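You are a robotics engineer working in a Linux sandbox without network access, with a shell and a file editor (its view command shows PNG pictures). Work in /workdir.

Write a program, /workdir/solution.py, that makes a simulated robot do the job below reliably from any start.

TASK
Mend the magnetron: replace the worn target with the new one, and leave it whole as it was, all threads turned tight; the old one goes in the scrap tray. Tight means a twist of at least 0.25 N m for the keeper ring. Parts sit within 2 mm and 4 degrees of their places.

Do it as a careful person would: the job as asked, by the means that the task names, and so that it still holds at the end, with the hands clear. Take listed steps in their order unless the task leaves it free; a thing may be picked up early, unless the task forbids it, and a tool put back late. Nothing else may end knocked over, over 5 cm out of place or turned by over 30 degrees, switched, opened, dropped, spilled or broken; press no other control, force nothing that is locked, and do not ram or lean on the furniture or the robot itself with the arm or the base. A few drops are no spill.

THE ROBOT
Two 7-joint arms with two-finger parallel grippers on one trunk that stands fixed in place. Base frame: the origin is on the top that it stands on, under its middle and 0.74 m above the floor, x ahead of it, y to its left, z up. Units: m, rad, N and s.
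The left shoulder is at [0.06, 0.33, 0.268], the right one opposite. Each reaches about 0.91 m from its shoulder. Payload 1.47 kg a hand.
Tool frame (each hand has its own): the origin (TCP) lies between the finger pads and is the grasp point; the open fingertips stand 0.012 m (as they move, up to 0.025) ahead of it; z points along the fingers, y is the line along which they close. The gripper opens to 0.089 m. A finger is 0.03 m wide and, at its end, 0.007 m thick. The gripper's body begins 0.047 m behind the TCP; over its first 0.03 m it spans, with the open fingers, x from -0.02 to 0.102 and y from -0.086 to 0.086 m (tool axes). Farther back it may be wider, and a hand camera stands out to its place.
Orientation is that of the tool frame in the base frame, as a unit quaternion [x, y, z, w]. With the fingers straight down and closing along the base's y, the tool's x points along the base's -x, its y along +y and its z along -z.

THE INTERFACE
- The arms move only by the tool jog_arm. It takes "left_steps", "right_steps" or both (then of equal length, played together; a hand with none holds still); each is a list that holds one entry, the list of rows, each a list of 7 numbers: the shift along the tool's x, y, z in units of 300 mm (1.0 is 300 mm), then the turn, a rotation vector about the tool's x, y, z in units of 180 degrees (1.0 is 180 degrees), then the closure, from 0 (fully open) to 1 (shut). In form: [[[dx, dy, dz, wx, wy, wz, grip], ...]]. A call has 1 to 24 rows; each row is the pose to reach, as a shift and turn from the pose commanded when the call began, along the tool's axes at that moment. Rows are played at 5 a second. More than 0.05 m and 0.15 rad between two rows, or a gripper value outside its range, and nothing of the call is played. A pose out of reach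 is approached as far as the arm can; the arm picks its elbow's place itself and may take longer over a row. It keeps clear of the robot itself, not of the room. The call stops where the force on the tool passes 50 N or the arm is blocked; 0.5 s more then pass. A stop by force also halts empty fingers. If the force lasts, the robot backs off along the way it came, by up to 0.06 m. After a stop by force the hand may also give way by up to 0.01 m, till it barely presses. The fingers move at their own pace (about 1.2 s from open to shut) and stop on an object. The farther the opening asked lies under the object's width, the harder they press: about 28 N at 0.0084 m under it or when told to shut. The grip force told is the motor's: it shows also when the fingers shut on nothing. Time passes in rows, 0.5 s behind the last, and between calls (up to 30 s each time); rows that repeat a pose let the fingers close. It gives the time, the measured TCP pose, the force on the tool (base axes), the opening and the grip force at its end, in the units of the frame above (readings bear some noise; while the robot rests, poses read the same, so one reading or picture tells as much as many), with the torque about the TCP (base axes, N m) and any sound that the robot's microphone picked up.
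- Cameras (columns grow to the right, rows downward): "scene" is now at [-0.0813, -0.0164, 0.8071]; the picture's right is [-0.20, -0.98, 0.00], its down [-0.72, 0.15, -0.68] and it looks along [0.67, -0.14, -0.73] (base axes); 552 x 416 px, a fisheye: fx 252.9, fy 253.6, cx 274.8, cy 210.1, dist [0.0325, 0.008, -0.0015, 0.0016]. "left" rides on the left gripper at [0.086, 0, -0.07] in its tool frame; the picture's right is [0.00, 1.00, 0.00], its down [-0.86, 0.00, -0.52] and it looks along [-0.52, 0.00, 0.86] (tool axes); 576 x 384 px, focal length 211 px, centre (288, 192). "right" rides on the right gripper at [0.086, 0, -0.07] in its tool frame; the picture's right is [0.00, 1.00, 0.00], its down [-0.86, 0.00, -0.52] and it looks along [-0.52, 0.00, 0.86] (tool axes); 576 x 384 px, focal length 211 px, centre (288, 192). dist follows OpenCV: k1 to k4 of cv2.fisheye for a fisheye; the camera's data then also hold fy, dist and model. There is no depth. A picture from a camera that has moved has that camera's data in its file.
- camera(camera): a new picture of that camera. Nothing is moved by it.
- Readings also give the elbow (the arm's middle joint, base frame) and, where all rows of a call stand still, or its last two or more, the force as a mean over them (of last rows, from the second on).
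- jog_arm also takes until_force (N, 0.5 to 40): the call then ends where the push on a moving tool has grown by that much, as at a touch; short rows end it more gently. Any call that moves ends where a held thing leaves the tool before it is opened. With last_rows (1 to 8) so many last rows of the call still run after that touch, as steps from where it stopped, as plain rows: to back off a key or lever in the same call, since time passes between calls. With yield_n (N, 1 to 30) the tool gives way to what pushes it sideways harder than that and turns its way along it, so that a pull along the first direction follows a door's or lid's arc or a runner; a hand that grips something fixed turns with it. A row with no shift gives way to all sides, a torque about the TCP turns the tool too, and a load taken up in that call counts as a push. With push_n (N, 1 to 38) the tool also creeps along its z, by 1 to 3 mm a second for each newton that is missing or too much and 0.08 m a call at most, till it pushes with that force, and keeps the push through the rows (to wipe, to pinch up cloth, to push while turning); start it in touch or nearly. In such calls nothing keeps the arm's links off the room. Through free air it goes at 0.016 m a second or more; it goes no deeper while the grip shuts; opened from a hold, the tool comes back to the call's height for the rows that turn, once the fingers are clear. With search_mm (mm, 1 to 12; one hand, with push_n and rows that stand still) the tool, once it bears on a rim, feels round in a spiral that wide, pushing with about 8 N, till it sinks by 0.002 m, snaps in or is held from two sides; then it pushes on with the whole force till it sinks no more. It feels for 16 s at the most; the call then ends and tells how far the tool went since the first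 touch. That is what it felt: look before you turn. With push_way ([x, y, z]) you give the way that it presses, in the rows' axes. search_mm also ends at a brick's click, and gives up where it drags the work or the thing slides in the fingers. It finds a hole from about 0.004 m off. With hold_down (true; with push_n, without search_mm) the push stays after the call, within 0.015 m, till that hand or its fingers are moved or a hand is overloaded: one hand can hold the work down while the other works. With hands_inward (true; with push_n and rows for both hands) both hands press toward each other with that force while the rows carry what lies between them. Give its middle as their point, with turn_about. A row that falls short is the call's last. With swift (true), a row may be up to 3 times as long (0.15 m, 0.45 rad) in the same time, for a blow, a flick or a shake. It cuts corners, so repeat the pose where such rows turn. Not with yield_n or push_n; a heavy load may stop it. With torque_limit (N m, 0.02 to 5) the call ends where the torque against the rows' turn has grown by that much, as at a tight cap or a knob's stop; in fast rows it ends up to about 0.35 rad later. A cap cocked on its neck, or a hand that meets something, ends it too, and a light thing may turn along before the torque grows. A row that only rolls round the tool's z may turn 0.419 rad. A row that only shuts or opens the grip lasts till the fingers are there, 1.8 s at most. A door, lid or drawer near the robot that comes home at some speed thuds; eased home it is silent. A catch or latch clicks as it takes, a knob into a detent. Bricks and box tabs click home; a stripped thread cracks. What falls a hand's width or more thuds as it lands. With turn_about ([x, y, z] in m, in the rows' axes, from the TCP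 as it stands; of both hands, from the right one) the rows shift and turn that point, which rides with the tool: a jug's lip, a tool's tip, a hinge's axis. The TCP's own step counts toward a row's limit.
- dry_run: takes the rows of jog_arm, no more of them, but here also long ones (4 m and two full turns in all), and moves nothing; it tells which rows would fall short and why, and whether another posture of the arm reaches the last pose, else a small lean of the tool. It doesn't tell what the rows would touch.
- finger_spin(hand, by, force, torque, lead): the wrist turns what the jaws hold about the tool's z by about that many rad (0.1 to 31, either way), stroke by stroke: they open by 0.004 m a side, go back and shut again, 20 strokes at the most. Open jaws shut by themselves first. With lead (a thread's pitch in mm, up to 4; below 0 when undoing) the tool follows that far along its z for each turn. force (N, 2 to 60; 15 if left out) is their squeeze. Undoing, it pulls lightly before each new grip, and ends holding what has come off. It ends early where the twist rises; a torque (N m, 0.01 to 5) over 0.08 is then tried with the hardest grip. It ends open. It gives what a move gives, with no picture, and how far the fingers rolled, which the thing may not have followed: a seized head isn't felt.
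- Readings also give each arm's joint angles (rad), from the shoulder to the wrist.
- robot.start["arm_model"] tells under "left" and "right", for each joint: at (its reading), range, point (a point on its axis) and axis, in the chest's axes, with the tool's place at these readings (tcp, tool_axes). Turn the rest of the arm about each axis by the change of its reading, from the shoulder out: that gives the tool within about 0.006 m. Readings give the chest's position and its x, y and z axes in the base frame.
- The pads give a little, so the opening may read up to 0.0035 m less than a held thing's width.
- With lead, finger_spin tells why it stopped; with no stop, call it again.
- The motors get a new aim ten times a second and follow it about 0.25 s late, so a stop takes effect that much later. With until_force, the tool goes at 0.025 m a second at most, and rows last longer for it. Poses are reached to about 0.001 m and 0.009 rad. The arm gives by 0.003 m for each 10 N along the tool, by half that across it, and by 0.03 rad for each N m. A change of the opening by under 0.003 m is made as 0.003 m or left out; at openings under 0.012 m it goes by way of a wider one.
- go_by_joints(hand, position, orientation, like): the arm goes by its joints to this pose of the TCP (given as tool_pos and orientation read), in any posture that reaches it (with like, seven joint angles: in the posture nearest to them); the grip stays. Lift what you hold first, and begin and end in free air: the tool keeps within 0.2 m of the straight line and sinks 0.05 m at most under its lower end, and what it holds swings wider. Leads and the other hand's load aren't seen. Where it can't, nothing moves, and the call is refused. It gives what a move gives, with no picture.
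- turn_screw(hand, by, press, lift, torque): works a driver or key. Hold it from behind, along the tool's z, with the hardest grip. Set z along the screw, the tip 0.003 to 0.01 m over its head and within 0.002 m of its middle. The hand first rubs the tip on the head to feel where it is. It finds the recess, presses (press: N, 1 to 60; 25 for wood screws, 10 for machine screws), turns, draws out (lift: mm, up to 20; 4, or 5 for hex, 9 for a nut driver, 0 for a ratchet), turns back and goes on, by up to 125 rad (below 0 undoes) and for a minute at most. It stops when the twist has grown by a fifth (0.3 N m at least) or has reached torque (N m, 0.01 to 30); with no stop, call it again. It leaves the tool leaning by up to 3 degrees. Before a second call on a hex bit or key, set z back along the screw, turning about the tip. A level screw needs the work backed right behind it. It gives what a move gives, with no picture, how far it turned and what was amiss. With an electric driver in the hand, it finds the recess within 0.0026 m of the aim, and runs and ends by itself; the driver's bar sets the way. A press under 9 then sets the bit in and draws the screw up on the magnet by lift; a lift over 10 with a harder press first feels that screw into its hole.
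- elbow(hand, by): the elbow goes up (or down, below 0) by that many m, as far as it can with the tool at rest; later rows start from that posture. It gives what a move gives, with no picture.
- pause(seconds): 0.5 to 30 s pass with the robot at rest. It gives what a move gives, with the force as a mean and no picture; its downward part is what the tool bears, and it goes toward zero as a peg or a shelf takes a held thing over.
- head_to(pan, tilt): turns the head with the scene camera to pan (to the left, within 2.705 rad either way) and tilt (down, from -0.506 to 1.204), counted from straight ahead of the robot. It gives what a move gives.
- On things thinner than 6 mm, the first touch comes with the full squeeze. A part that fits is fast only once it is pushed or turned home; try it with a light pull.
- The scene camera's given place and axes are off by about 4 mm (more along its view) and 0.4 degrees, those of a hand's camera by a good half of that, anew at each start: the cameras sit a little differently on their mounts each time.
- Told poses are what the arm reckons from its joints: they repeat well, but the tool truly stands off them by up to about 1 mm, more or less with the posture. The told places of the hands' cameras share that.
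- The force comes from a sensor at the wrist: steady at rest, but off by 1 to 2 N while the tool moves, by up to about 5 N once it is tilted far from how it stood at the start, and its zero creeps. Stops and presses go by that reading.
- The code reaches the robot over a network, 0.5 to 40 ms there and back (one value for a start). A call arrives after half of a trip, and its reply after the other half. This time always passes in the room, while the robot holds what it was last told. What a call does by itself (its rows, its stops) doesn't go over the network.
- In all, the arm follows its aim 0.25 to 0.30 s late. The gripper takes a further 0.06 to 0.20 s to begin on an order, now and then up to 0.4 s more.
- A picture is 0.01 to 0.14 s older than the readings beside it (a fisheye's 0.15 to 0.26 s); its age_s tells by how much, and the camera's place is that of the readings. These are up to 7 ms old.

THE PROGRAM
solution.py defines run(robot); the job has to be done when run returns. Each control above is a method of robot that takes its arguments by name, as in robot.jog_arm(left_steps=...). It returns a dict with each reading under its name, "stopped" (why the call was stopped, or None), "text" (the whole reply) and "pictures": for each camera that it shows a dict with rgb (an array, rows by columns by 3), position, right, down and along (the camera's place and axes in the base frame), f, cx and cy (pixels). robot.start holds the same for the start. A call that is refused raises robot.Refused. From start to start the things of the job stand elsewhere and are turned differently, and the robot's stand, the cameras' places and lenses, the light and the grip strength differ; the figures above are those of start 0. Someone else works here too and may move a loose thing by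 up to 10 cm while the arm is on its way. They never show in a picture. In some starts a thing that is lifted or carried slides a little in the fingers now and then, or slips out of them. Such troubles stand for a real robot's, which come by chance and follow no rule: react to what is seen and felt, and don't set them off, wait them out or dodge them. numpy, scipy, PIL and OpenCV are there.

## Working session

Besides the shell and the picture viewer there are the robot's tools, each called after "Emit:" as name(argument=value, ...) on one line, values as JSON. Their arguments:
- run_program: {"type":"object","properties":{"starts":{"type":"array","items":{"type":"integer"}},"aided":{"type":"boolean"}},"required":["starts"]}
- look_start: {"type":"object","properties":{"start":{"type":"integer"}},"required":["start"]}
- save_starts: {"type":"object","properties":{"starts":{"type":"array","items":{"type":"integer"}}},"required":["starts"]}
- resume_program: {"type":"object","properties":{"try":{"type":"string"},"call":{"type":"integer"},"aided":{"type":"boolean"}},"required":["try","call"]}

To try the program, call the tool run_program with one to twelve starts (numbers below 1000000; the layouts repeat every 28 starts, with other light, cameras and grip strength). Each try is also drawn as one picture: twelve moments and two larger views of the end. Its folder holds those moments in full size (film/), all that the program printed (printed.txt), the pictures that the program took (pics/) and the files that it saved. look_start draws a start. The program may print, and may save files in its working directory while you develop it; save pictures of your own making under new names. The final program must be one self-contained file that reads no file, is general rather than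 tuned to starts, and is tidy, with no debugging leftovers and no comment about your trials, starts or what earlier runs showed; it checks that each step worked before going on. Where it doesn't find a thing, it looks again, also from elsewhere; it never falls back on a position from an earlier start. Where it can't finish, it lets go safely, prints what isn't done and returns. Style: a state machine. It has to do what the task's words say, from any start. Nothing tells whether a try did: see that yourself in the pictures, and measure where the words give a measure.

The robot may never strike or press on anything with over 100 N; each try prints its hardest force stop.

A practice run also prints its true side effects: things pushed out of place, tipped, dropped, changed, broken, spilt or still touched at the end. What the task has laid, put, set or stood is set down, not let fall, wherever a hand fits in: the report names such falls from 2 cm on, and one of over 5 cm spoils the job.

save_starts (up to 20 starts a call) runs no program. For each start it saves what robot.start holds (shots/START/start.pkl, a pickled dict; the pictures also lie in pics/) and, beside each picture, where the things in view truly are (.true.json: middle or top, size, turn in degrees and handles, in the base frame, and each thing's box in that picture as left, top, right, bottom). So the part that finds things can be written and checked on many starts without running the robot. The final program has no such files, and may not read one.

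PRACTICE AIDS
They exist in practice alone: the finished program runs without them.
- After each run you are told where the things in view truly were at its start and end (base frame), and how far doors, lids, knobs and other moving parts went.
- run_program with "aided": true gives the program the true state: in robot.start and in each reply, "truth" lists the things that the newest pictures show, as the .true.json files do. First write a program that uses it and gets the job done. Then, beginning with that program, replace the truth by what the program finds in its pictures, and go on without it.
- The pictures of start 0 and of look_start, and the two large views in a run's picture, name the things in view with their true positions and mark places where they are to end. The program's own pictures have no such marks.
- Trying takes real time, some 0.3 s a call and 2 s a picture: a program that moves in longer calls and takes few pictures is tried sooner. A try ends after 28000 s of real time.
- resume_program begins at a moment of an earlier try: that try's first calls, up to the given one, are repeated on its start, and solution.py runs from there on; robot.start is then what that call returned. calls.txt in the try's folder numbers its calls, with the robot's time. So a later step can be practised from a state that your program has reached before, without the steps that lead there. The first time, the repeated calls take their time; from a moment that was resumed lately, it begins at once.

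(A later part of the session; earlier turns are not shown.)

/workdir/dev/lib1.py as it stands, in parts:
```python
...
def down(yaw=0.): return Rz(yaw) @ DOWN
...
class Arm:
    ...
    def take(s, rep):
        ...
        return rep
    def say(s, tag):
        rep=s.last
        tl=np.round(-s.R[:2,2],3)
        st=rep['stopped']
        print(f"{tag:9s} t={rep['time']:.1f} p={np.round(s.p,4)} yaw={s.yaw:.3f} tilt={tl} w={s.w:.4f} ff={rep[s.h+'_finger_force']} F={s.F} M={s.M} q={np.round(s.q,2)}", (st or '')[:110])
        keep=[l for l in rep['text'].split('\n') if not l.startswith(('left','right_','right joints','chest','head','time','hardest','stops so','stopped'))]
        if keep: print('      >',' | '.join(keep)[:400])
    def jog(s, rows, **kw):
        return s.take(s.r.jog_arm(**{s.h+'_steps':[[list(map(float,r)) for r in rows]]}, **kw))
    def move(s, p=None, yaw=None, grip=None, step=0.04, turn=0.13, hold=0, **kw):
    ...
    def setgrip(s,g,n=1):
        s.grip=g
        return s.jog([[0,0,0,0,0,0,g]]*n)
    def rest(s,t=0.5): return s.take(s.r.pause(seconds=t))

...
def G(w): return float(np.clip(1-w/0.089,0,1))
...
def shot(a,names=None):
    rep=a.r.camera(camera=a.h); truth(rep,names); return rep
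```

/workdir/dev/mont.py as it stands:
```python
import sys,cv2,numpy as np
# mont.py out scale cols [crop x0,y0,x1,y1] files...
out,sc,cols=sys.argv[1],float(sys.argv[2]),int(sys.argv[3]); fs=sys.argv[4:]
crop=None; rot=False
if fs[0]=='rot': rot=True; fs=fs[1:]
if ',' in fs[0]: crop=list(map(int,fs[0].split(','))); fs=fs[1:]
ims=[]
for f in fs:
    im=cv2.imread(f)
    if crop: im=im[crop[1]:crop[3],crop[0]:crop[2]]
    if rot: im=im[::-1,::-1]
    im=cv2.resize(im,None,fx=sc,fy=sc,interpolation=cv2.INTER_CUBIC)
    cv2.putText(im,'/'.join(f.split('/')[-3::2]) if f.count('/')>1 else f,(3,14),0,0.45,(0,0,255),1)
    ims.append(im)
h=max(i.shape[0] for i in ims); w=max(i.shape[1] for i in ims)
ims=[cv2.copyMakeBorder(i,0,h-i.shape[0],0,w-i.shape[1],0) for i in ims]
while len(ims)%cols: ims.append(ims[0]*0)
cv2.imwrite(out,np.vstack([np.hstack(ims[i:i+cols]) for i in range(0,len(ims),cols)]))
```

```bash
cd /workdir; D=$(ls -d runs/* | tail -1); cut -c1-220 $D/printed.txt | head -30; tail -2 $D/calls.txt; ls $D/pics/*png | wc -l;  python3 dev/mont.py v/a.png 1.9 4 190,90,390,340 $(ls $D/pics/*_right.png | tail -15 | sed -n '2,7p;9,15p' | head -12)
```

```text
start     t=213.0 p=[ 0.5083 -0.1895  0.1252] yaw=5.753 tilt=[-0.011 -0.003] w=0.0472 ff=27.3 F=[ 0.   0.4 -1.4] M=[-0.05  0.    0.  ] q=[-1.76 -0.28  2.03  2.19  0.35  0.84 -2.56] 
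      > taken
unwound   t=220.7 p=[ 0.5101 -0.1903  0.1399] yaw=1.574 tilt=[-0.003  0.003] w=0.0472 ff=27.1 F=[ 0.   0.5 -1.5] M=[-0.09  0.    0.01] q=[-1.52 -1.02  1.52  2.09  1.06  1.35  1.14] 
over      t=222.1 p=[ 0.3688 -0.22    0.1297] yaw=1.574 tilt=[ 0.    -0.003] w=0.0472 ff=27.3 F=[ 0.2  0.1 -1.3] M=[-0.04  0.04 -0.01] q=[-1.01 -1.12  1.23  2.59  1.05  1.36  1.09] 
low       t=223.3 p=[ 0.3705 -0.2204  0.0451] yaw=1.568 tilt=[ 0.001 -0.001] w=0.0472 ff=27.8 F=[-0.2  0.3 -1.3] M=[-0.07 -0.03  0.  ] q=[-1.11 -1.1   1.53  2.63  1.3   1.18  1.02] 
touch     t=226.8 p=[ 0.3707 -0.22    0.0339] yaw=1.565 tilt=[ 0.003 -0.   ] w=0.0472 ff=26.9 F=[-0.2  0.8 -0.2] M=[-0.12  0.    0.  ] q=[-1.13 -1.1   1.58  2.63  1.33  1.16  1.01] stopped in row 15 (right hand): the for
open      t=228.0 p=[ 0.3707 -0.2199  0.0339] yaw=1.574 tilt=[0.003 0.   ] w=0.0647 ff=0.1 F=[-0.1  0.7 -0.2] M=[-0.12 -0.01  0.  ] q=[-1.13 -1.1   1.58  2.63  1.33  1.16  1.  ] 
     T keeper ring [0.371, -0.219, 0.018] yaw -95.0 tilt 0 [0.008, 0.028]
view      t=231.2 p=[ 0.5104 -0.1894  0.1295] yaw=1.568 tilt=[ 0.011 -0.   ] w=0.0647 ff=0.1 F=[-0.1  0.3 -0.1] M=[-0.05 -0.04  0.01] q=[-1.54 -1.    1.55  2.08  1.05  1.33  1.16] 
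     T keeper ring [0.371, -0.219, 0.018] yaw -95.0 tilt 0 [0.008, 0.028]
     T worn target [0.51, -0.19, 0.071] yaw 1.0 tilt 0 [0.064, 0.077]
view      t=232.2 p=[ 0.5101 -0.261   0.0992] yaw=1.571 tilt=[-0.004 -0.007] w=0.0647 ff=0.1 F=[ 0.2  0.2 -0.4] M=[-0.05  0.    0.02] q=[-1.65 -0.99  1.6   2.18  1.1   1.23  0.97] 
     T worn target [0.51, -0.19, 0.071] yaw 1.0 tilt 0 [0.064, 0.077]
view      t=233.4 p=[ 0.5098 -0.1496  0.1099] yaw=1.569 tilt=[-0.004  0.007] w=0.0647 ff=0.1 F=[0.1 0.3 0. ] M=[-0.05  0.    0.  ] q=[-1.5  -1.03  1.61  2.06  1.1   1.29  1.23] 
     T worn target [0.51, -0.19, 0.071] yaw 1.0 tilt 0 [0.064, 0.077]
view      t=235.2 p=[ 0.5106 -0.1901  0.0931] yaw=1.572 tilt=[-0.  0.] w=0.0501 ff=0.0 F=[ 0.5  0.3 -0.4] M=[-0.06  0.05 -0.01] q=[-1.56 -1.03  1.63  2.12  1.13  1.25  1.12] 
     T worn target [0.51, -0.19, 0.071] yaw 1.0 tilt 0 [0.064, 0.077]
gripped   t=236.5 p=[ 0.5102 -0.1903  0.0934] yaw=1.572 tilt=[-0.003 -0.   ] w=0.0328 ff=28.3 F=[0.2 0.5 0. ] M=[-0.06  0.03  0.01] q=[-1.55 -1.03  1.63  2.12  1.12  1.25  1.12] 
     T worn target [0.51, -0.19, 0.071] yaw 1.0 tilt 0 [0.064, 0.077]
lift      t=239.3 p=[ 0.5102 -0.1897  0.114 ] yaw=1.572 tilt=[-0.003 -0.   ] w=0.0328 ff=28.0 F=[ 0.   0.3 -1.3] M=[-0.07 -0.02  0.  ] q=[-1.54 -1.01  1.58  2.11  1.09  1.28  1.14] 
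     T worn target [0.51, -0.189, 0.091] yaw 1.0 tilt 0 [0.084, 0.097]
low       t=242.2 p=[ 0.6602 -0.111   0.0557] yaw=1.572 tilt=[-0.006 -0.003] w=0.0328 ff=27.7 F=[ 0.1  0.5 -1.3] M=[-0.07  0.01  0.01] q=[-2.14 -1.06  2.13  1.39  0.92  1.18  1.46] 
     T worn target [0.66, -0.11, 0.033] yaw 1.0 tilt 0 [0.026, 0.039]
touch     t=246.1 p=[ 0.6602 -0.1101  0.0418] yaw=1.574 tilt=[0.007 0.004] w=0.0328 ff=27.8 F=[-0.4  0.4  0.5] M=[-0.03  0.01  0.01] q=[-2.18 -1.06  2.2   1.38  0.88  1.16  1.48] stopped in row 17 (right hand): the force
open      t=247.3 p=[ 0.6602 -0.1101  0.0417] yaw=1.574 tilt=[0.007 0.004] w=0.0452 ff=0.0 F=[ 0.   0.3 -0.1] M=[-0.05 -0.01  0.  ] q=[-2.18 -1.06  2.2   1.38  0.88  1.16  1.48] 
     T worn target [0.66, -0.11, 0.019] yaw 1.0 tilt 0 [0.012, 0.025]
     T worn target [0.66, -0.11, 0.019] yaw 1.0 tilt 0 [0.012, 0.025]
view      t=250.8 p=[ 0.5104 -0.1897  0.131 ] yaw=1.574 tilt=[-0.     0.006] w=0.0888 ff=0.0 F=[ 0.3  0.1 -0.3] M=[-0.03  0.04  0.  ] q=[-1.56 -0.57  1.75  2.14  0.67  1.    1.39] 
     T worn target [0.66, -0.11, 0.019] yaw 1.0 tilt 0 [0.012, 0.025]
view      t=251.9 p=[ 0.5101 -0.1393  0.0891] yaw=1.572 tilt=[-0.001 -0.004] w=0.0888 ff=0.0 F=[ 0.2  0.1 -0.2] M=[-0.02  0.01  0.  ] q=[-1.62 -0.66  1.92  2.1   0.78  0.95  1.43] 
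98 256.5 s camera
99 257.7 s jog_arm
16
```

View /workdir/v/a.png

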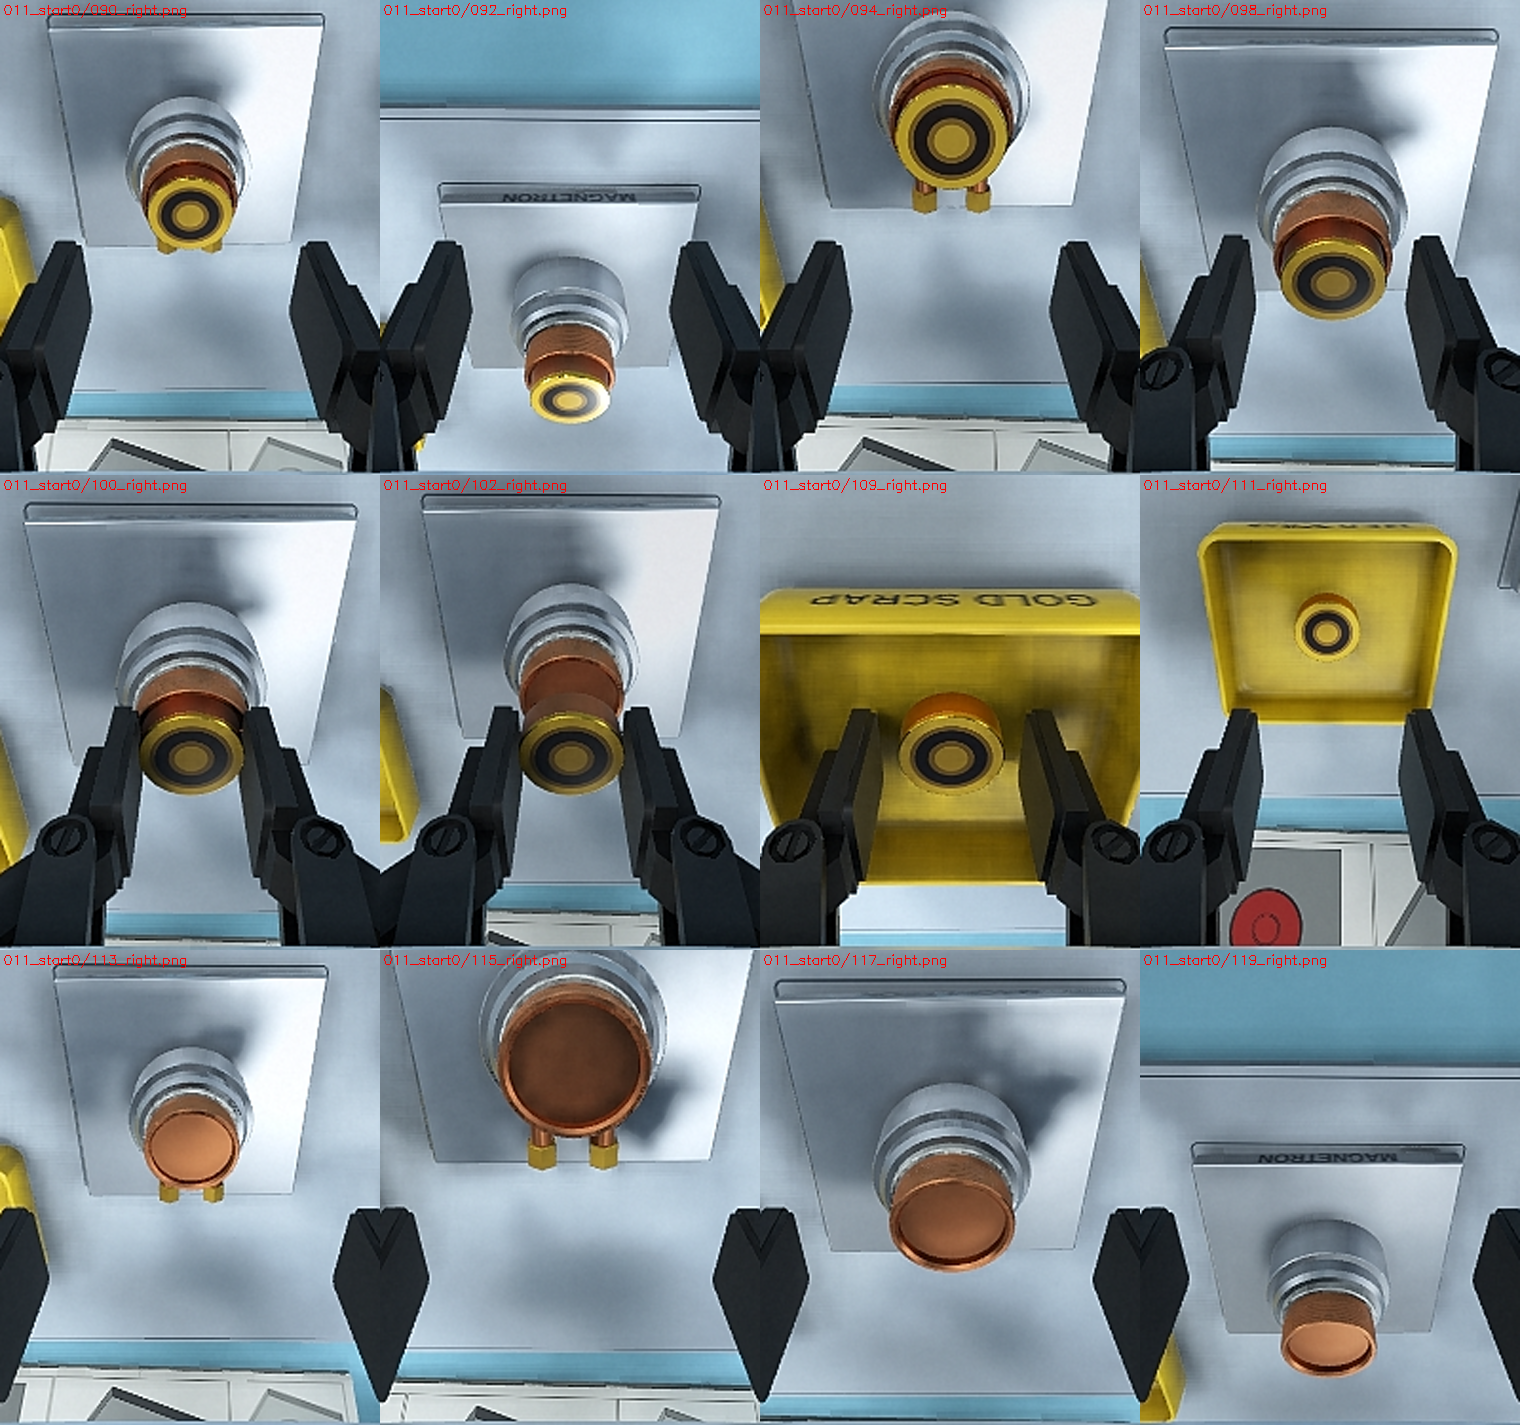

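```bash
cd /workdir; sed -i 's/ q={np.round(s.q,2)}"/"+(f" q={np.round(s.q,2)}" if q else "")/; s/def say(s, tag):/def say(s, tag, q=False):/; s/(st or .. *)\[:110\]/(st or "")[:60]/' dev/lib1.py; grep -n "def say" -A5 dev/lib1.py | tail -3; cat > dev/e9.py <<'E'
def run(robot):
    a=Arm(robot,'right')
    M=np.array([0.51,-0.19,0]); Y=np.pi/2
    N=np.array([0.754,-0.232,0])
    a.move(N+0.12*Z,Y,grip=G(0.055)); a.move(N+0.06*Z,Y); shot(a,['new']); a.move(N+0.0375*Z,Y); a.say('at new',1)
    a.setgrip(1); a.say('grip'); a.move(N+0.13*Z); shot(a,['new'])
    a.move(M+0.13*Z,Y); a.move(M+0.105*Z,Y); shot(a,['new'])
    for dx in (0.003,0.002,0.0015,0.001,0):
        a.move(M+0.101*Z+[dx,0,0],Y)
        a.move(M+0.088*Z+[dx,0,0],Y,step=0.001,until_force=4); a.rest(); a.say(f'dx{dx}')
    a.setgrip(G(0.045)); a.move(a.p+0.03*Z); shot(a,['new'])
    K=np.array([0.371,-0.219,0])
    a.move(K+0.13*Z,Y,grip=G(0.07)); a.move(K+0.033*Z,Y); a.setgrip(1); a.say('grip ring',1)
    a.move(K+0.13*Z); Y2=4.6
    a.move(M+0.13*Z,Y2); a.move(M+0.108*Z,Y2); shot(a,['keeper'])
    a.move(M+0.083*Z,Y2,step=0.001,until_force=4); a.rest(); a.say('ring down',1); shot(a,['keeper'])
E
cat dev/lib1.py dev/e9.py > solution.py
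```

```text
30-        st=rep['stopped']
31-        print(f"{tag:9s} t={rep['time']:.1f} p={np.round(s.p,4)} yaw={s.yaw:.3f} tilt={tl} w={s.w:.4f} ff={rep[s.h+'_finger_force']} F={s.F} M={s.M}"+(f" q={np.round(s.q,2)}" if q else ""), (st or "")[:60])
32-        keep=[l for l in rep['text'].split('\n') if not l.startswith(('left','right_','right joints','chest','head','time','hardest','stops so','stopped'))]
```

Emit:
resume_program(try="runs/011_start0", call=99, aided=true)

```text
start 0: the program ran to its end; ended at 306 s after 39 calls; force stops 0; side effects: sh keeper is still touched; picture: runs/012_start0/film.png
truly, at the start (base frame, m): new target middle [0.754, -0.232, 0.015], turned 1.0 degrees; ground shield middle [0.51, -0.19, 0.065], turned 0.0 degrees; dust cover middle [0.51, -0.19, 0.095], turned 0.0 degrees; scrap top [0.66, -0.11, 0.012], turned 0.0 degrees; magnetron leaflet middle [0.577, 0.17, 0.133], turned -2.0 degrees; grey kit board middle [0.51, -0.13, 0.004], turned 0.0 degrees; magnetron middle [0.51, -0.19, 0.038], turned 0.0 degrees; scrap tray middle [0.66, -0.11, 0.022], turned 0.0 degrees
truly, at the end (base frame, m): new target middle [0.51, -0.19, 0.071], turned 1.0 degrees; ground shield middle [0.35, -0.12, 0.031], turned 90.0 degrees; dust cover middle [0.26, -0.189, 0.021], turned 0.0 degrees; keeper ring middle [0.511, -0.191, 0.078], turned 79.0 degrees; worn target middle [0.66, -0.11, 0.019], turned 1.0 degrees; scrap top [0.66, -0.11, 0.012], turned 0.0 degrees; magnetron middle [0.51, -0.19, 0.038], turned 1.0 degrees; grey kit board middle [0.51, -0.13, 0.004], turned 0.0 degrees; scrap tray middle [0.66, -0.11, 0.022], turned 0.0 degrees; magnetron leaflet middle [0.577, 0.17, 0.133],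 turned -2.0 degrees
     T new target [0.754, -0.232, 0.015] yaw 1.0 tilt 0 [0.008, 0.021]
at new    t=261.4 p=[ 0.7532 -0.2323  0.0375] yaw=1.565 tilt=[0.    0.003] w=0.0549 ff=0.0 F=[-0.2  0.3  0.2] M=[-0.04 -0.03 -0.01] q=[-2.61 -1.25  2.23  0.9   0.89  1.3   1.41] 
grip      t=262.7 p=[ 0.7534 -0.2324  0.0374] yaw=1.565 tilt=[0.    0.003] w=0.0328 ff=28.4 F=[0.  1.5 0.4] M=[-0.06  0.03  0.01] 
     T new target [0.754, -0.233, 0.106] yaw 1.0 tilt 0 [0.1, 0.113]
     T new target [0.51, -0.191, 0.082] yaw 1.0 tilt 0 [0.075, 0.088]
dx0.003   t=270.8 p=[ 0.5128 -0.1894  0.0976] yaw=1.574 tilt=[-0.  0.] w=0.0328 ff=28.0 F=[-0.2  0.2  0.4] M=[-0.04  0.01  0.01] 
dx0.002   t=274.3 p=[ 0.5119 -0.1899  0.097 ] yaw=1.568 tilt=[0.001 0.001] w=0.0328 ff=27.9 F=[-1.   0.5 -0.5] M=[-0.02 -0.01  0.01] 
dx0.0015  t=278.1 p=[ 0.5111 -0.1895  0.0962] yaw=1.574 tilt=[0.003 0.   ] w=0.0328 ff=27.5 F=[-1.1  0.5 -0.5] M=[-0.09  0.01  0.02] 
dx0.001   t=282.1 p=[ 0.5112 -0.1898  0.0963] yaw=1.571 tilt=[-0.004 -0.001] w=0.0328 ff=27.7 F=[-0.8  0.3 -0.6] M=[-0.04  0.05  0.01] 
dx0       t=286.6 p=[ 0.5098 -0.1895  0.0936] yaw=1.571 tilt=[0.006 0.003] w=0.0328 ff=27.8 F=[-0.4  0.7  0.3] M=[-0.07 -0.03  0.01] 
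     T new target [0.51, -0.19, 0.071] yaw 1.0 tilt 0 [0.064, 0.077]
grip ring t=293.0 p=[ 0.3705 -0.2189  0.0329] yaw=1.571 tilt=[ 0.008 -0.   ] w=0.0472 ff=27.0 F=[-0.2  0.5 -0.3] M=[-0.04 -0.04  0.02] q=[-1.14 -0.44  1.61  2.69  0.84  0.61  1.31] 
     T keeper ring [0.509, -0.19, 0.092] yaw 79.0 tilt 0 [0.082, 0.102]
ring down t=306.5 p=[ 0.5107 -0.1909  0.0927] yaw=4.602 tilt=[-0.001  0.007] w=0.0472 ff=27.8 F=[-0.2 -0.1 -0.2] M=[-0.04  0.02  0.01] q=[-0.68  0.38  1.01  2.19 -0.46  0.8  -0.82] 
     T keeper ring [0.511, -0.191, 0.078] yaw 79.0 tilt 0 [0.068, 0.088]
```

```bash
cd /workdir; tail -1 runs/012_start0/calls.txt; cat > dev/e10.py <<'E'
def run(robot):
    a=Arm(robot,'right'); a.grip=1
    M=np.array([0.51,-0.19,0]); Y2=4.6
    for d in ([0.0005,0,0],[0,0,0],[-0.0005,0.0005,0]):
        a.move(M+0.096*Z+d,Y2)
        a.move(M+0.083*Z+d,Y2,step=0.001,until_force=4); a.rest(); a.say('ring down'); shot(a,['keeper'])
    a.jog([[0,0,0,0,0,0,1]]*8,push_n=6); a.say('push'); shot(a,['keeper'])
    for k in range(8):
        a.jog([[0,0,0,0,0,0.125*j/np.pi,1] for j in range(1,5)],push_n=6); a.say('turn'); shot(a,['keeper'])
E
cat dev/lib1.py dev/e10.py > solution.py
```

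```text
138 306.5 s camera
```

Emit:
resume_program(try="runs/012_start0", call=138, aided=true)

```text
start 0: the program ran to its end; ended at 330 s after 30 calls; force stops 0; side effects: sh keeper is still touched; picture: runs/013_start0/film.png
truly, at the start (base frame, m): new target middle [0.754, -0.232, 0.015], turned 1.0 degrees; ground shield middle [0.51, -0.19, 0.065], turned 0.0 degrees; dust cover middle [0.51, -0.19, 0.095], turned 0.0 degrees; scrap top [0.66, -0.11, 0.012], turned 0.0 degrees; magnetron leaflet middle [0.577, 0.17, 0.133], turned -2.0 degrees; grey kit board middle [0.51, -0.13, 0.004], turned 0.0 degrees; magnetron middle [0.51, -0.19, 0.038], turned 0.0 degrees; scrap tray middle [0.66, -0.11, 0.022], turned 0.0 degrees
truly, at the end (base frame, m): new target middle [0.51, -0.19, 0.071], turned 1.0 degrees; ground shield middle [0.35, -0.119, 0.031], turned 90.0 degrees; dust cover middle [0.26, -0.189, 0.021], turned 0.0 degrees; keeper ring middle [0.51, -0.19, 0.073], turned -155.0 degrees; worn target middle [0.66, -0.11, 0.019], turned 1.0 degrees; scrap top [0.66, -0.11, 0.012], turned 0.0 degrees; magnetron middle [0.51, -0.19, 0.038], turned 1.0 degrees; grey kit board middle [0.51, -0.13, 0.004], turned 0.0 degrees; scrap tray middle [0.66, -0.11, 0.022], turned 0.0 degrees; magnetron leaflet middle [0.577, 0.17, 0.133], turned -2.0 degrees
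ring down t=309.9 p=[ 0.5097 -0.1895  0.0931] yaw=4.592 tilt=[-0.003  0.   ] w=0.0472 ff=27.3 F=[ 0.1  0.3 -0.2] M=[-0.05 -0.04  0.01] 
     T keeper ring [0.51, -0.189, 0.078] yaw 78.0 tilt 0 [0.068, 0.088]
ring down t=313.4 p=[ 0.5105 -0.1905  0.0926] yaw=4.602 tilt=[-0.003  0.   ] w=0.0472 ff=27.4 F=[ 0.  -0.4 -0.1] M=[-0.03  0.02  0.02] 
     T keeper ring [0.51, -0.19, 0.078] yaw 79.0 tilt 0 [0.068, 0.088]
ring down t=316.8 p=[ 0.5096 -0.1895  0.093 ] yaw=4.602 tilt=[ 0.006 -0.   ] w=0.0472 ff=27.7 F=[0. 0. 0.] M=[-0.05  0.    0.01] 
     T keeper ring [0.51, -0.189, 0.078] yaw 79.0 tilt 1 [0.068, 0.089]
push      t=319.0 p=[ 0.5099 -0.1887  0.0917] yaw=4.602 tilt=[ 0.001 -0.001] w=0.0472 ff=27.5 F=[-1.3  0.5  4.4] M=[-0.11 -0.02 -0.01] 
     T keeper ring [0.51, -0.188, 0.077] yaw 78.0 tilt 4 [0.066, 0.089]
turn      t=320.4 p=[ 0.5102 -0.19    0.0886] yaw=4.102 tilt=[ 0.001 -0.002] w=0.0468 ff=25.8 F=[-1.8 -1.7  8.4] M=[-0.04  0.12  0.04] 
     T keeper ring [0.51, -0.19, 0.074] yaw 46.0 tilt 0 [0.064, 0.084]
turn      t=321.8 p=[ 0.5104 -0.1902  0.0885] yaw=3.601 tilt=[ 0.002 -0.001] w=0.0468 ff=26.2 F=[-1.6 -1.1  6.4] M=[-0.13 -0.05  0.04] 
     T keeper ring [0.51, -0.19, 0.074] yaw 17.0 tilt 0 [0.064, 0.084]
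turn      t=323.2 p=[ 0.5104 -0.1904  0.0884] yaw=3.100 tilt=[-0.    -0.002] w=0.0468 ff=25.9 F=[-1.7 -2.6  6.6] M=[-0.05  0.06  0.04] 
     T keeper ring [0.51, -0.19, 0.074] yaw -12.0 tilt 0 [0.064, 0.084]
turn      t=324.5 p=[ 0.5104 -0.1905  0.0883] yaw=2.601 tilt=[ 0.002 -0.001] w=0.0468 ff=26.5 F=[-0.5 -2.   4. ] M=[-0.1   0.02  0.05] 
     T keeper ring [0.51, -0.19, 0.074] yaw -40.0 tilt 0 [0.064, 0.084]
turn      t=325.9 p=[ 0.5102 -0.1906  0.0881] yaw=2.099 tilt=[0.003 0.001] w=0.0468 ff=26.4 F=[-2.  -2.8  6.2] M=[-0.11 -0.13  0.04] 
     T keeper ring [0.51, -0.19, 0.074] yaw -69.0 tilt 0 [0.064, 0.084]
turn      t=327.3 p=[ 0.51   -0.1906  0.088 ] yaw=1.599 tilt=[-0.     0.003] w=0.0468 ff=26.1 F=[-0.2 -1.8  3.8] M=[-0.04  0.1   0.05] 
     T keeper ring [0.51, -0.19, 0.074] yaw -98.0 tilt 0 [0.064, 0.084]
turn      t=328.7 p=[ 0.5097 -0.1908  0.088 ] yaw=1.098 tilt=[0.001 0.003] w=0.0468 ff=25.9 F=[-1.1 -2.5  6.1] M=[-0.04  0.13  0.07] 
     T keeper ring [0.51, -0.19, 0.073] yaw -127.0 tilt 0 [0.063, 0.083]
turn      t=330.1 p=[ 0.5096 -0.1906  0.0879] yaw=0.601 tilt=[0.002 0.001] w=0.0468 ff=26.1 F=[-2.4 -2.5  4.9] M=[-0.04  0.04  0.04] 
     T keeper ring [0.51, -0.19, 0.073] yaw -155.0 tilt 0 [0.063, 0.083]
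```

```bash
cd /workdir; D=$(ls -d runs/* | tail -1); cut -c1-220 $D/printed.txt | head -14
```

```text
ring down t=309.9 p=[ 0.5097 -0.1895  0.0931] yaw=4.592 tilt=[-0.003  0.   ] w=0.0472 ff=27.3 F=[ 0.1  0.3 -0.2] M=[-0.05 -0.04  0.01] 
     T keeper ring [0.51, -0.189, 0.078] yaw 78.0 tilt 0 [0.068, 0.088]
ring down t=313.4 p=[ 0.5105 -0.1905  0.0926] yaw=4.602 tilt=[-0.003  0.   ] w=0.0472 ff=27.4 F=[ 0.  -0.4 -0.1] M=[-0.03  0.02  0.02] 
     T keeper ring [0.51, -0.19, 0.078] yaw 79.0 tilt 0 [0.068, 0.088]
ring down t=316.8 p=[ 0.5096 -0.1895  0.093 ] yaw=4.602 tilt=[ 0.006 -0.   ] w=0.0472 ff=27.7 F=[0. 0. 0.] M=[-0.05  0.    0.01] 
     T keeper ring [0.51, -0.189, 0.078] yaw 79.0 tilt 1 [0.068, 0.089]
push      t=319.0 p=[ 0.5099 -0.1887  0.0917] yaw=4.602 tilt=[ 0.001 -0.001] w=0.0472 ff=27.5 F=[-1.3  0.5  4.4] M=[-0.11 -0.02 -0.01] 
     T keeper ring [0.51, -0.188, 0.077] yaw 78.0 tilt 4 [0.066, 0.089]
turn      t=320.4 p=[ 0.5102 -0.19    0.0886] yaw=4.102 tilt=[ 0.001 -0.002] w=0.0468 ff=25.8 F=[-1.8 -1.7  8.4] M=[-0.04  0.12  0.04] 
     T keeper ring [0.51, -0.19, 0.074] yaw 46.0 tilt 0 [0.064, 0.084]
turn      t=321.8 p=[ 0.5104 -0.1902  0.0885] yaw=3.601 tilt=[ 0.002 -0.001] w=0.0468 ff=26.2 F=[-1.6 -1.1  6.4] M=[-0.13 -0.05  0.04] 
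     T keeper ring [0.51, -0.19, 0.074] yaw 17.0 tilt 0 [0.064, 0.084]
turn      t=323.2 p=[ 0.5104 -0.1904  0.0884] yaw=3.100 tilt=[-0.    -0.002] w=0.0468 ff=25.9 F=[-1.7 -2.6  6.6] M=[-0.05  0.06  0.04] 
     T keeper ring [0.51, -0.19, 0.074] yaw -12.0 tilt 0 [0.064, 0.084]
```

```bash
cd /workdir; cat > dev/e11.py <<'E'
def run(robot):
    a=Arm(robot,'right')
    M=np.array([0.51,-0.19,0]); Y=np.pi/2
    a.move(M+0.2*Z,Y); a.rest()
    P=a.p.copy(); R=a.R.copy()
    def rel(d,w=(0,0,0),n=1,hold=0,tag='',**kw):
        nonlocal P,R
        d=np.array(d,float); w=np.array(w,float)
        rows=[[*(R.T@d*k/n/0.3),*(R.T@w*k/n/np.pi),0] for k in range(1,n+1)]; rows+=[rows[-1]]*hold
        p0=a.p.copy(); a.jog(rows,**kw); P=P+d; R=Rot.from_rotvec(w).as_matrix()@R
        print(tag,'cmd',d*1e3,'moved',np.round((a.p-p0)*1e3,1),'err',np.round((a.p-P)*1e3,1),np.round(Rot.from_matrix(a.R@R.T).as_rotvec()*1e3))
    for k in range(3): rel([0,0,0])
    for k in range(6): rel([0.0002,0,0])
    for k in range(4): rel([0,0.0005,0])
    for k in range(4): rel([0,0,-0.001])
    for k in range(4): rel([0,0,-0.003],n=3)
    for k in range(4): rel([0,0,0.02*(-1)**k],n=2)
    for k in range(4): rel([0,0,0.02*(-1)**k],n=2,hold=4,tag='hold')
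    for k in range(4): rel([0,0,0.005*(-1)**k],n=5,tag='uf',until_force=5)
    for k in range(4): rel([0,0,0],w=[0,0,0.003])
    for k in range(3): rel([0,0,0],w=[0.003,0,0])
    for k in range(4): rel([0,0,0],w=[0,0,0.4*(-1)**k],n=3)
    for k in range(4): rel([0.1*(-1)**k,0,0],n=3)
    for k in range(2): a.rest(); print(np.round((a.p-P)*1e3,1))
E
cat dev/lib1.py dev/e11.py > solution.py
```

```text
(no output)
```

Emit:
run_program(starts=[0], aided=true)

```text
start 0: the program ran to its end; ended at 57 s after 52 calls; force stops 0; side effects: none; picture: runs/014_start0/film.png
truly, at the start (base frame, m): new target middle [0.754, -0.232, 0.015], turned 1.0 degrees; ground shield middle [0.51, -0.19, 0.065], turned 0.0 degrees; dust cover middle [0.51, -0.19, 0.095], turned 0.0 degrees; scrap top [0.66, -0.11, 0.012], turned 0.0 degrees; magnetron leaflet middle [0.577, 0.17, 0.133], turned -2.0 degrees; grey kit board middle [0.51, -0.13, 0.004], turned 0.0 degrees; magnetron middle [0.51, -0.19, 0.038], turned 0.0 degrees; scrap tray middle [0.66, -0.11, 0.022], turned 0.0 degrees
truly, at the end (base frame, m): new target middle [0.754, -0.232, 0.015], turned 1.0 degrees; ground shield middle [0.51, -0.19, 0.065], turned 0.0 degrees; dust cover middle [0.51, -0.19, 0.095], turned 0.0 degrees; scrap top [0.66, -0.11, 0.012], turned 0.0 degrees; magnetron middle [0.51, -0.19, 0.038], turned 0.0 degrees; grey kit board middle [0.51, -0.13, 0.004], turned 0.0 degrees; scrap tray middle [0.66, -0.11, 0.022], turned 0.0 degrees; magnetron leaflet middle [0.577, 0.17, 0.133], turned -2.0 degrees
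1.] moved [ 0.1  0.  -0.9] err [ 0.2  0.7 -0.4] [0. 0. 0.]
 cmd [ 0.  0. -1.] moved [0.1 0.1 0.2] err [0.3 0.8 0.8] [0. 0. 0.]
 cmd [ 0.  0. -3.] moved [ 0.   0.1 -3.8] err [0.3 0.9 0. ] [0. 0. 0.]
 cmd [ 0.  0. -3.] moved [ 0.1 -0.2 -3.5] err [ 0.4  0.7 -0.5] [0. 0. 0.]
 cmd [ 0.  0. -3.] moved [-0.1  0.1 -2.2] err [0.3 0.8 0.3] [0. 0. 0.]
 cmd [ 0.  0. -3.] moved [ 0.2  0.  -3.5] err [ 0.5  0.8 -0.2] [0. 0. 0.]
 cmd [ 0.  0. 20.] moved [-0.4  0.1 20.3] err [0.1 0.9 0.1] [-1. -1. -3.]
 cmd [  0.   0. -20.] moved [ -0.4  -0.2 -20.5] err [-0.3  0.7 -0.4] [0. 0. 0.]
 cmd [ 0.  0. 20.] moved [ 0.3  0.3 20.8] err [0.  1.  0.4] [-1. -1. -0.]
 cmd [  0.   0. -20.] moved [  0.1   0.2 -20.4] err [0.1 1.2 0. ] [0. 0. 0.]
hold cmd [ 0.  0. 20.] moved [ 0.2  0.3 20.2] err [0.3 1.5 0.2] [0. 0. 0.]
hold cmd [  0.   0. -20.] moved [  0.2  -0.3 -20. ] err [0.5 1.2 0.2] [0. 0. 0.]
hold cmd [ 0.  0. 20.] moved [-0.5 -0.1 19.9] err [0.  1.1 0.1] [0. 0. 0.]
hold cmd [  0.   0. -20.] moved [  0.2  -0.3 -20.3] err [ 0.2  0.8 -0.2] [0. 0. 0.]
uf cmd [0. 0. 5.] moved [-0.1  0.3  5.6] err [0.1 1.1 0.4] [-1. -1. -0.]
uf cmd [ 0.  0. -5.] moved [ 0.3  0.  -6.3] err [ 0.4  1.1 -0.9] [0. 0. 0.]
uf cmd [0. 0. 5.] moved [0.  0.  5.8] err [ 0.4  1.1 -0.1] [-1. -1. -3.]
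uf cmd [ 0.  0. -5.] moved [-0.1 -0.2 -5.1] err [ 0.3  0.9 -0.2] [0. 0. 0.]
 cmd [0. 0. 0.] moved [ 0.  -0.1  0. ] err [ 0.3  0.8 -0.2] [ 0. -0.  5.]
 cmd [0. 0. 0.] moved [ 0.   0.1 -0.1] err [ 0.3  0.9 -0.3] [ 0. -0.  2.]
 cmd [0. 0. 0.] moved [ 0.  -0.1  0. ] err [ 0.3  0.8 -0.3] [ 0. -0. -1.]
 cmd [0. 0. 0.] moved [0.  0.1 0. ] err [ 0.3  0.9 -0.3] [ 0. -0.  5.]
 cmd [0. 0. 0.] moved [0. 0. 0.] err [ 0.3  0.9 -0.3] [-3. -0.  5.]
 cmd [0. 0. 0.] moved [0. 0. 0.] err [ 0.3  0.9 -0.3] [-6. -0.  5.]
 cmd [0. 0. 0.] moved [ 0.1 -0.1  0.1] err [ 0.4  0.8 -0.2] [-2. -1.  5.]
 cmd [0. 0. 0.] moved [0.1 0.  0.3] err [0.5 0.8 0.1] [ 0. -2.  1.]
 cmd [0. 0. 0.] moved [ 0.2 -0.1  0. ] err [0.7 0.7 0.1] [-2. -1.  2.]
 cmd [0. 0. 0.] moved [-0.2 -0.3 -0.4] err [ 0.5  0.4 -0.3] [-3. -3.  4.]
 cmd [0. 0. 0.] moved [0.3 0.  0.1] err [ 0.8  0.4 -0.2] [-2. -1. -1.]
 cmd [100.   0.   0.] moved [99.6  1.1  0.1] err [ 0.4  1.5 -0.1] [-2.  1.  2.]
 cmd [-100.    0.    0.] moved [-1.009e+02 -1.400e+00 -1.000e-01] err [-0.5  0.1 -0.2] [-0. -6.  2.]
 cmd [100.   0.   0.] moved [101.    0.7  -0.2] err [ 0.5  0.8 -0.4] [1. 1. 4.]
 cmd [-100.    0.    0.] moved [-100.9    0.2    0.4] err [-0.4  1.   0. ] [-2. -4.  2.]
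[0.1 1.  0.2]
[0.  1.  0.2]
```

```bash
cd /workdir; D=$(ls -d runs/* | tail -1); cut -c1-220 $D/printed.txt | head -22
```

```text
 cmd [0. 0. 0.] moved [ 0.1  1.1 -0.1] err [ 0.1  1.1 -0.1] [0. 0. 0.]
 cmd [0. 0. 0.] moved [0. 0. 0.] err [ 0.1  1.1 -0.1] [0. 0. 0.]
 cmd [0. 0. 0.] moved [0. 0. 0.] err [ 0.1  1.1 -0.1] [0. 0. 0.]
 cmd [0.2 0.  0. ] moved [0. 0. 0.] err [-0.1  1.1 -0.1] [0. 0. 0.]
 cmd [0.2 0.  0. ] moved [0. 0. 0.] err [-0.3  1.1 -0.1] [0. 0. 0.]
 cmd [0.2 0.  0. ] moved [ 1.1  0.  -0.1] err [ 0.6  1.1 -0.2] [0. 0. 0.]
 cmd [0.2 0.  0. ] moved [-0.1 -0.1 -0.1] err [ 0.3  1.  -0.3] [0. 0. 0.]
 cmd [0.2 0.  0. ] moved [0. 0. 0.] err [ 0.1  1.  -0.3] [0. 0. 0.]
 cmd [0.2 0.  0. ] moved [0. 0. 0.] err [-0.1  1.  -0.3] [0. 0. 0.]
 cmd [0.  0.5 0. ] moved [0. 0. 0.] err [-0.1  0.5 -0.3] [0. 0. 0.]
 cmd [0.  0.5 0. ] moved [0.1 1.  0.2] err [ 0.   1.  -0.1] [0. 0. 0.]
 cmd [0.  0.5 0. ] moved [ 0.  -0.1 -0.1] err [ 0.   0.4 -0.2] [0. 0. 0.]
 cmd [0.  0.5 0. ] moved [0.5 0.8 0.1] err [ 0.5  0.7 -0.1] [0. 0. 0.]
 cmd [ 0.  0. -1.] moved [-0.2  0.1 -1.2] err [ 0.3  0.8 -0.3] [0. 0. 0.]
 cmd [ 0.  0. -1.] moved [-0.2 -0.1 -1.2] err [ 0.1  0.7 -0.5] [0. 0. 0.]
 cmd [ 0.  0. -1.] moved [ 0.1  0.  -0.9] err [ 0.2  0.7 -0.4] [0. 0. 0.]
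 cmd [ 0.  0. -1.] moved [0.1 0.1 0.2] err [0.3 0.8 0.8] [0. 0. 0.]
 cmd [ 0.  0. -3.] moved [ 0.   0.1 -3.8] err [0.3 0.9 0. ] [0. 0. 0.]
 cmd [ 0.  0. -3.] moved [ 0.1 -0.2 -3.5] err [ 0.4  0.7 -0.5] [0. 0. 0.]
 cmd [ 0.  0. -3.] moved [-0.1  0.1 -2.2] err [0.3 0.8 0.3] [0. 0. 0.]
 cmd [ 0.  0. -3.] moved [ 0.2  0.  -3.5] err [ 0.5  0.8 -0.2] [0. 0. 0.]
 cmd [ 0.  0. 20.] moved [-0.4  0.1 20.3] err [0.1 0.9 0.1] [-1. -1. -3.]
```

```bash
cd /workdir; cat > dev/e12.py <<'E'
def run(robot):
    a=Arm(robot,'right')
    M=np.array([0.51,-0.19,0]); Y=np.pi/2+0.6
    a.move(M+0.2*Z,Y); a.rest(); a.setgrip(0)
    P=a.p.copy(); R=a.R.copy()
    np.set_printoptions(suppress=True)
    def rel(d,w=(0,0,0),n=1,hold=0,tag='',**kw):
        nonlocal P,R
        d=np.array(d,float); w=np.array(w,float)
        rows=[[*(R.T@d*k/n/0.3),*(R.T@w*k/n/np.pi),0] for k in range(1,n+1)]; rows+=[rows[-1]]*hold
        p0=a.p.copy(); a.jog(rows,**kw); P=P+d; R=Rot.from_rotvec(w).as_matrix()@R
        print(tag,np.round(d*1e3,1),'mv',np.round((a.p-p0)*1e3,1),'tool',np.round(R.T@(a.p-p0)*1e3,1),'err',np.round((a.p-P)*1e3,1),np.round(Rot.from_matrix(a.R@R.T).as_rotvec()*1e3))
    for k in range(20): rel([0.0003,0,0])
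    for k in range(8): rel([0,0.0003,0],tag='uf',until_force=5)
    for k in range(8): rel([0,0.0003,0],tag='yl',yield_n=5)
    for k in range(8): rel([0,0.0003,0],tag='sw',swift=True)
    for k in range(6):
        rep=a.take(robot.go_by_joints(hand='right',position=list(M+0.2*Z+[0.0003*k,0,0]),orientation=list(Rot.from_matrix(down(Y)).as_quat())))
        print('gbj',np.round((a.p-(M+0.2*Z+[0.0003*k,0,0]))*1e3,1),np.round(Rot.from_matrix(a.R@down(Y).T).as_rotvec()*1e3),rep['time'])
E
cat dev/lib1.py dev/e12.py > solution.py
```

```text
(no output)
```

Emit:
run_program(starts=[0], aided=true)

```text
start 0: the program ran to its end; ended at 44 s after 53 calls; force stops 0; side effects: none; picture: runs/015_start0/film.png
truly, at the start (base frame, m): new target middle [0.754, -0.232, 0.015], turned 1.0 degrees; ground shield middle [0.51, -0.19, 0.065], turned 0.0 degrees; dust cover middle [0.51, -0.19, 0.095], turned 0.0 degrees; scrap top [0.66, -0.11, 0.012], turned 0.0 degrees; magnetron leaflet middle [0.577, 0.17, 0.133], turned -2.0 degrees; grey kit board middle [0.51, -0.13, 0.004], turned 0.0 degrees; magnetron middle [0.51, -0.19, 0.038], turned 0.0 degrees; scrap tray middle [0.66, -0.11, 0.022], turned 0.0 degrees
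truly, at the end (base frame, m): ground shield middle [0.51, -0.19, 0.065], turned 0.0 degrees; dust cover middle [0.51, -0.19, 0.095], turned 0.0 degrees; scrap top [0.66, -0.11, 0.012], turned 0.0 degrees; magnetron middle [0.51, -0.19, 0.038], turned 0.0 degrees; grey kit board middle [0.51, -0.13, 0.004], turned 0.0 degrees; scrap tray middle [0.66, -0.11, 0.022], turned 0.0 degrees; magnetron leaflet middle [0.577, 0.17, 0.133], turned -2.0 degrees
0.3 0.  0. ] mv [0. 0. 0.] tool [0. 0. 0.] err [-0.6 -0.8  0.5] [0. 0. 0.]
 [0.3 0.  0. ] mv [0. 0. 0.] tool [0. 0. 0.] err [-0.9 -0.8  0.5] [0. 0. 0.]
 [0.3 0.  0. ] mv [1. 0. 0.] tool [ 0.6 -0.8  0. ] err [-0.2 -0.8  0.5] [0. 0. 0.]
uf [0.  0.3 0. ] mv [0.  0.  0.1] tool [ 0.  -0.  -0.1] err [-0.2 -1.1  0.6] [0. 0. 0.]
uf [0.  0.3 0. ] mv [ 0.3  0.9 -0.3] tool [-0.6 -0.8  0.3] err [ 0.1 -0.5  0.3] [0. 0. 0.]
uf [0.  0.3 0. ] mv [ 0.  -0.1  0. ] tool [0.1 0.1 0. ] err [ 0.1 -0.9  0.3] [0. 0. 0.]
uf [0.  0.3 0. ] mv [0. 0. 0.] tool [0. 0. 0.] err [ 0.1 -1.2  0.3] [0. 0. 0.]
uf [0.  0.3 0. ] mv [0.2 1.  0.2] tool [-0.7 -0.7 -0.2] err [ 0.3 -0.5  0.5] [0. 0. 0.]
uf [0.  0.3 0. ] mv [0.  0.  0.1] tool [ 0.  -0.  -0.1] err [ 0.3 -0.8  0.6] [0. 0. 0.]
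uf [0.  0.3 0. ] mv [0. 0. 0.] tool [0. 0. 0.] err [ 0.3 -1.1  0.6] [0. 0. 0.]
uf [0.  0.3 0. ] mv [0. 0. 0.] tool [0. 0. 0.] err [ 0.3 -1.4  0.6] [0. 0. 0.]
yl [0.  0.3 0. ] mv [ 0.3  1.  -0.2] tool [-0.7 -0.8  0.2] err [ 0.6 -0.7  0.4] [0. 0. 0.]
yl [0.  0.3 0. ] mv [0. 0. 0.] tool [0. 0. 0.] err [ 0.6 -1.   0.4] [0. 0. 0.]
yl [0.  0.3 0. ] mv [0. 0. 0.] tool [0. 0. 0.] err [ 0.6 -1.3  0.4] [0. 0. 0.]
yl [0.  0.3 0. ] mv [0. 0. 0.] tool [0. 0. 0.] err [ 0.6 -1.6  0.4] [0. 0. 0.]
yl [0.  0.3 0. ] mv [0.  0.9 0. ] tool [-0.7 -0.5 -0. ] err [ 0.6 -1.   0.4] [0. 0. 0.]
yl [0.  0.3 0. ] mv [0. 0. 0.] tool [0. 0. 0.] err [ 0.6 -1.3  0.4] [0. 0. 0.]
yl [0.  0.3 0. ] mv [ 0.  -0.1  0. ] tool [0.1 0.1 0. ] err [ 0.6 -1.7  0.4] [0. 0. 0.]
yl [0.  0.3 0. ] mv [ 0.   1.  -0.1] tool [-0.8 -0.6  0.1] err [ 0.6 -1.   0.3] [0. 0. 0.]
sw [0.  0.3 0. ] mv [ 0.  -0.1 -0.1] tool [0.1 0.1 0.1] err [ 0.6 -1.4  0.2] [0. 0. 0.]
sw [0.  0.3 0. ] mv [0. 0. 0.] tool [0. 0. 0.] err [ 0.6 -1.7  0.2] [0. 0. 0.]
sw [0.  0.3 0. ] mv [0. 0. 0.] tool [0. 0. 0.] err [ 0.6 -2.   0.2] [0. 0. 0.]
sw [0.  0.3 0. ] mv [0.5 1.2 0. ] tool [-0.7 -1.1 -0. ] err [ 1.1 -1.1  0.2] [0. 0. 0.]
sw [0.  0.3 0. ] mv [ 0.  -0.1 -0.1] tool [0.1 0.1 0.1] err [ 1.1 -1.5  0.1] [0. 0. 0.]
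sw [0.  0.3 0. ] mv [0. 0. 0.] tool [0. 0. 0.] err [ 1.1 -1.8  0.1] [0. 0. 0.]
sw [0.  0.3 0. ] mv [-0.1  1.1  0.1] tool [-1.  -0.5 -0.1] err [ 1.  -1.   0.2] [0. 0. 0.]
sw [0.  0.3 0. ] mv [0. 0. 0.] tool [0. 0. 0.] err [ 1.  -1.3  0.2] [0. 0. 0.]
gbj [-0.1 -0.4 -0.1] [-1. -2. -3.] 39.9
gbj [-0.2 -0.2  0. ] [-1. -2. -3.] 40.6
gbj [-0.5 -0.2  0. ] [-1. -2. -3.] 41.5
gbj [ 0.1 -0.4 -0.3] [-1. -2. -3.] 42.3
gbj [-0.2 -0.4 -0.3] [-1. -2. -3.] 43.1
gbj [-0.5 -0.4 -0.3] [-1. -2. -3.] 43.9
```

```bash
cd /workdir; D=$(ls -d runs/* | tail -1); cut -c1-220 $D/printed.txt | head -24
```

```text
 [0.3 0.  0. ] mv [0. 0. 0.] tool [0. 0. 0.] err [-0.3  0.   0. ] [0. 0. 0.]
 [0.3 0.  0. ] mv [0. 0. 0.] tool [0. 0. 0.] err [-0.6  0.   0. ] [0. 0. 0.]
 [0.3 0.  0. ] mv [ 1.1  0.1 -0.3] tool [ 0.5 -1.   0.3] err [ 0.2  0.1 -0.3] [0. 0. 0.]
 [0.3 0.  0. ] mv [-0.1  0.  -0.1] tool [-0.1  0.1  0.1] err [-0.2  0.1 -0.4] [0. 0. 0.]
 [0.3 0.  0. ] mv [0.  0.  0.1] tool [ 0.  -0.  -0.1] err [-0.5  0.1 -0.3] [0. 0. 0.]
 [0.3 0.  0. ] mv [ 0.9 -0.2 -0.1] tool [ 0.7 -0.6  0.1] err [ 0.1 -0.1 -0.4] [0. 0. 0.]
 [0.3 0.  0. ] mv [0. 0. 0.] tool [0. 0. 0.] err [-0.2 -0.1 -0.4] [0. 0. 0.]
 [0.3 0.  0. ] mv [0. 0. 0.] tool [0. 0. 0.] err [-0.5 -0.1 -0.4] [0. 0. 0.]
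 [0.3 0.  0. ] mv [0. 0. 0.] tool [0. 0. 0.] err [-0.8 -0.1 -0.4] [0. 0. 0.]
 [0.3 0.  0. ] mv [ 1.1 -0.5  0.2] tool [ 1.  -0.6 -0.2] err [ 0.  -0.6 -0.2] [0. 0. 0.]
 [0.3 0.  0. ] mv [0. 0. 0.] tool [0. 0. 0.] err [-0.3 -0.6 -0.2] [0. 0. 0.]
 [0.3 0.  0. ] mv [0. 0. 0.] tool [0. 0. 0.] err [-0.6 -0.6 -0.2] [0. 0. 0.]
 [0.3 0.  0. ] mv [ 0.6 -0.1 -0.2] tool [ 0.4 -0.4  0.2] err [-0.3 -0.7 -0.4] [0. 0. 0.]
 [0.3 0.  0. ] mv [0.1 0.  0. ] tool [ 0.1 -0.1  0. ] err [-0.5 -0.7 -0.4] [0. 0. 0.]
 [0.3 0.  0. ] mv [0. 0. 0.] tool [0. 0. 0.] err [-0.8 -0.7 -0.4] [0. 0. 0.]
 [0.3 0.  0. ] mv [0. 0. 0.] tool [0. 0. 0.] err [-1.1 -0.7 -0.4] [0. 0. 0.]
 [0.3 0.  0. ] mv [ 1.1 -0.1  0.9] tool [ 0.7 -0.9 -0.9] err [-0.3 -0.8  0.5] [0. 0. 0.]
 [0.3 0.  0. ] mv [0. 0. 0.] tool [0. 0. 0.] err [-0.6 -0.8  0.5] [0. 0. 0.]
 [0.3 0.  0. ] mv [0. 0. 0.] tool [0. 0. 0.] err [-0.9 -0.8  0.5] [0. 0. 0.]
 [0.3 0.  0. ] mv [1. 0. 0.] tool [ 0.6 -0.8  0. ] err [-0.2 -0.8  0.5] [0. 0. 0.]
uf [0.  0.3 0. ] mv [0.  0.  0.1] tool [ 0.  -0.  -0.1] err [-0.2 -1.1  0.6] [0. 0. 0.]
uf [0.  0.3 0. ] mv [ 0.3  0.9 -0.3] tool [-0.6 -0.8  0.3] err [ 0.1 -0.5  0.3] [0. 0. 0.]
uf [0.  0.3 0. ] mv [ 0.  -0.1  0. ] tool [0.1 0.1 0. ] err [ 0.1 -0.9  0.3] [0. 0. 0.]
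uf [0.  0.3 0. ] mv [0. 0. 0.] tool [0. 0. 0.] err [ 0.1 -1.2  0.3] [0. 0. 0.]
```

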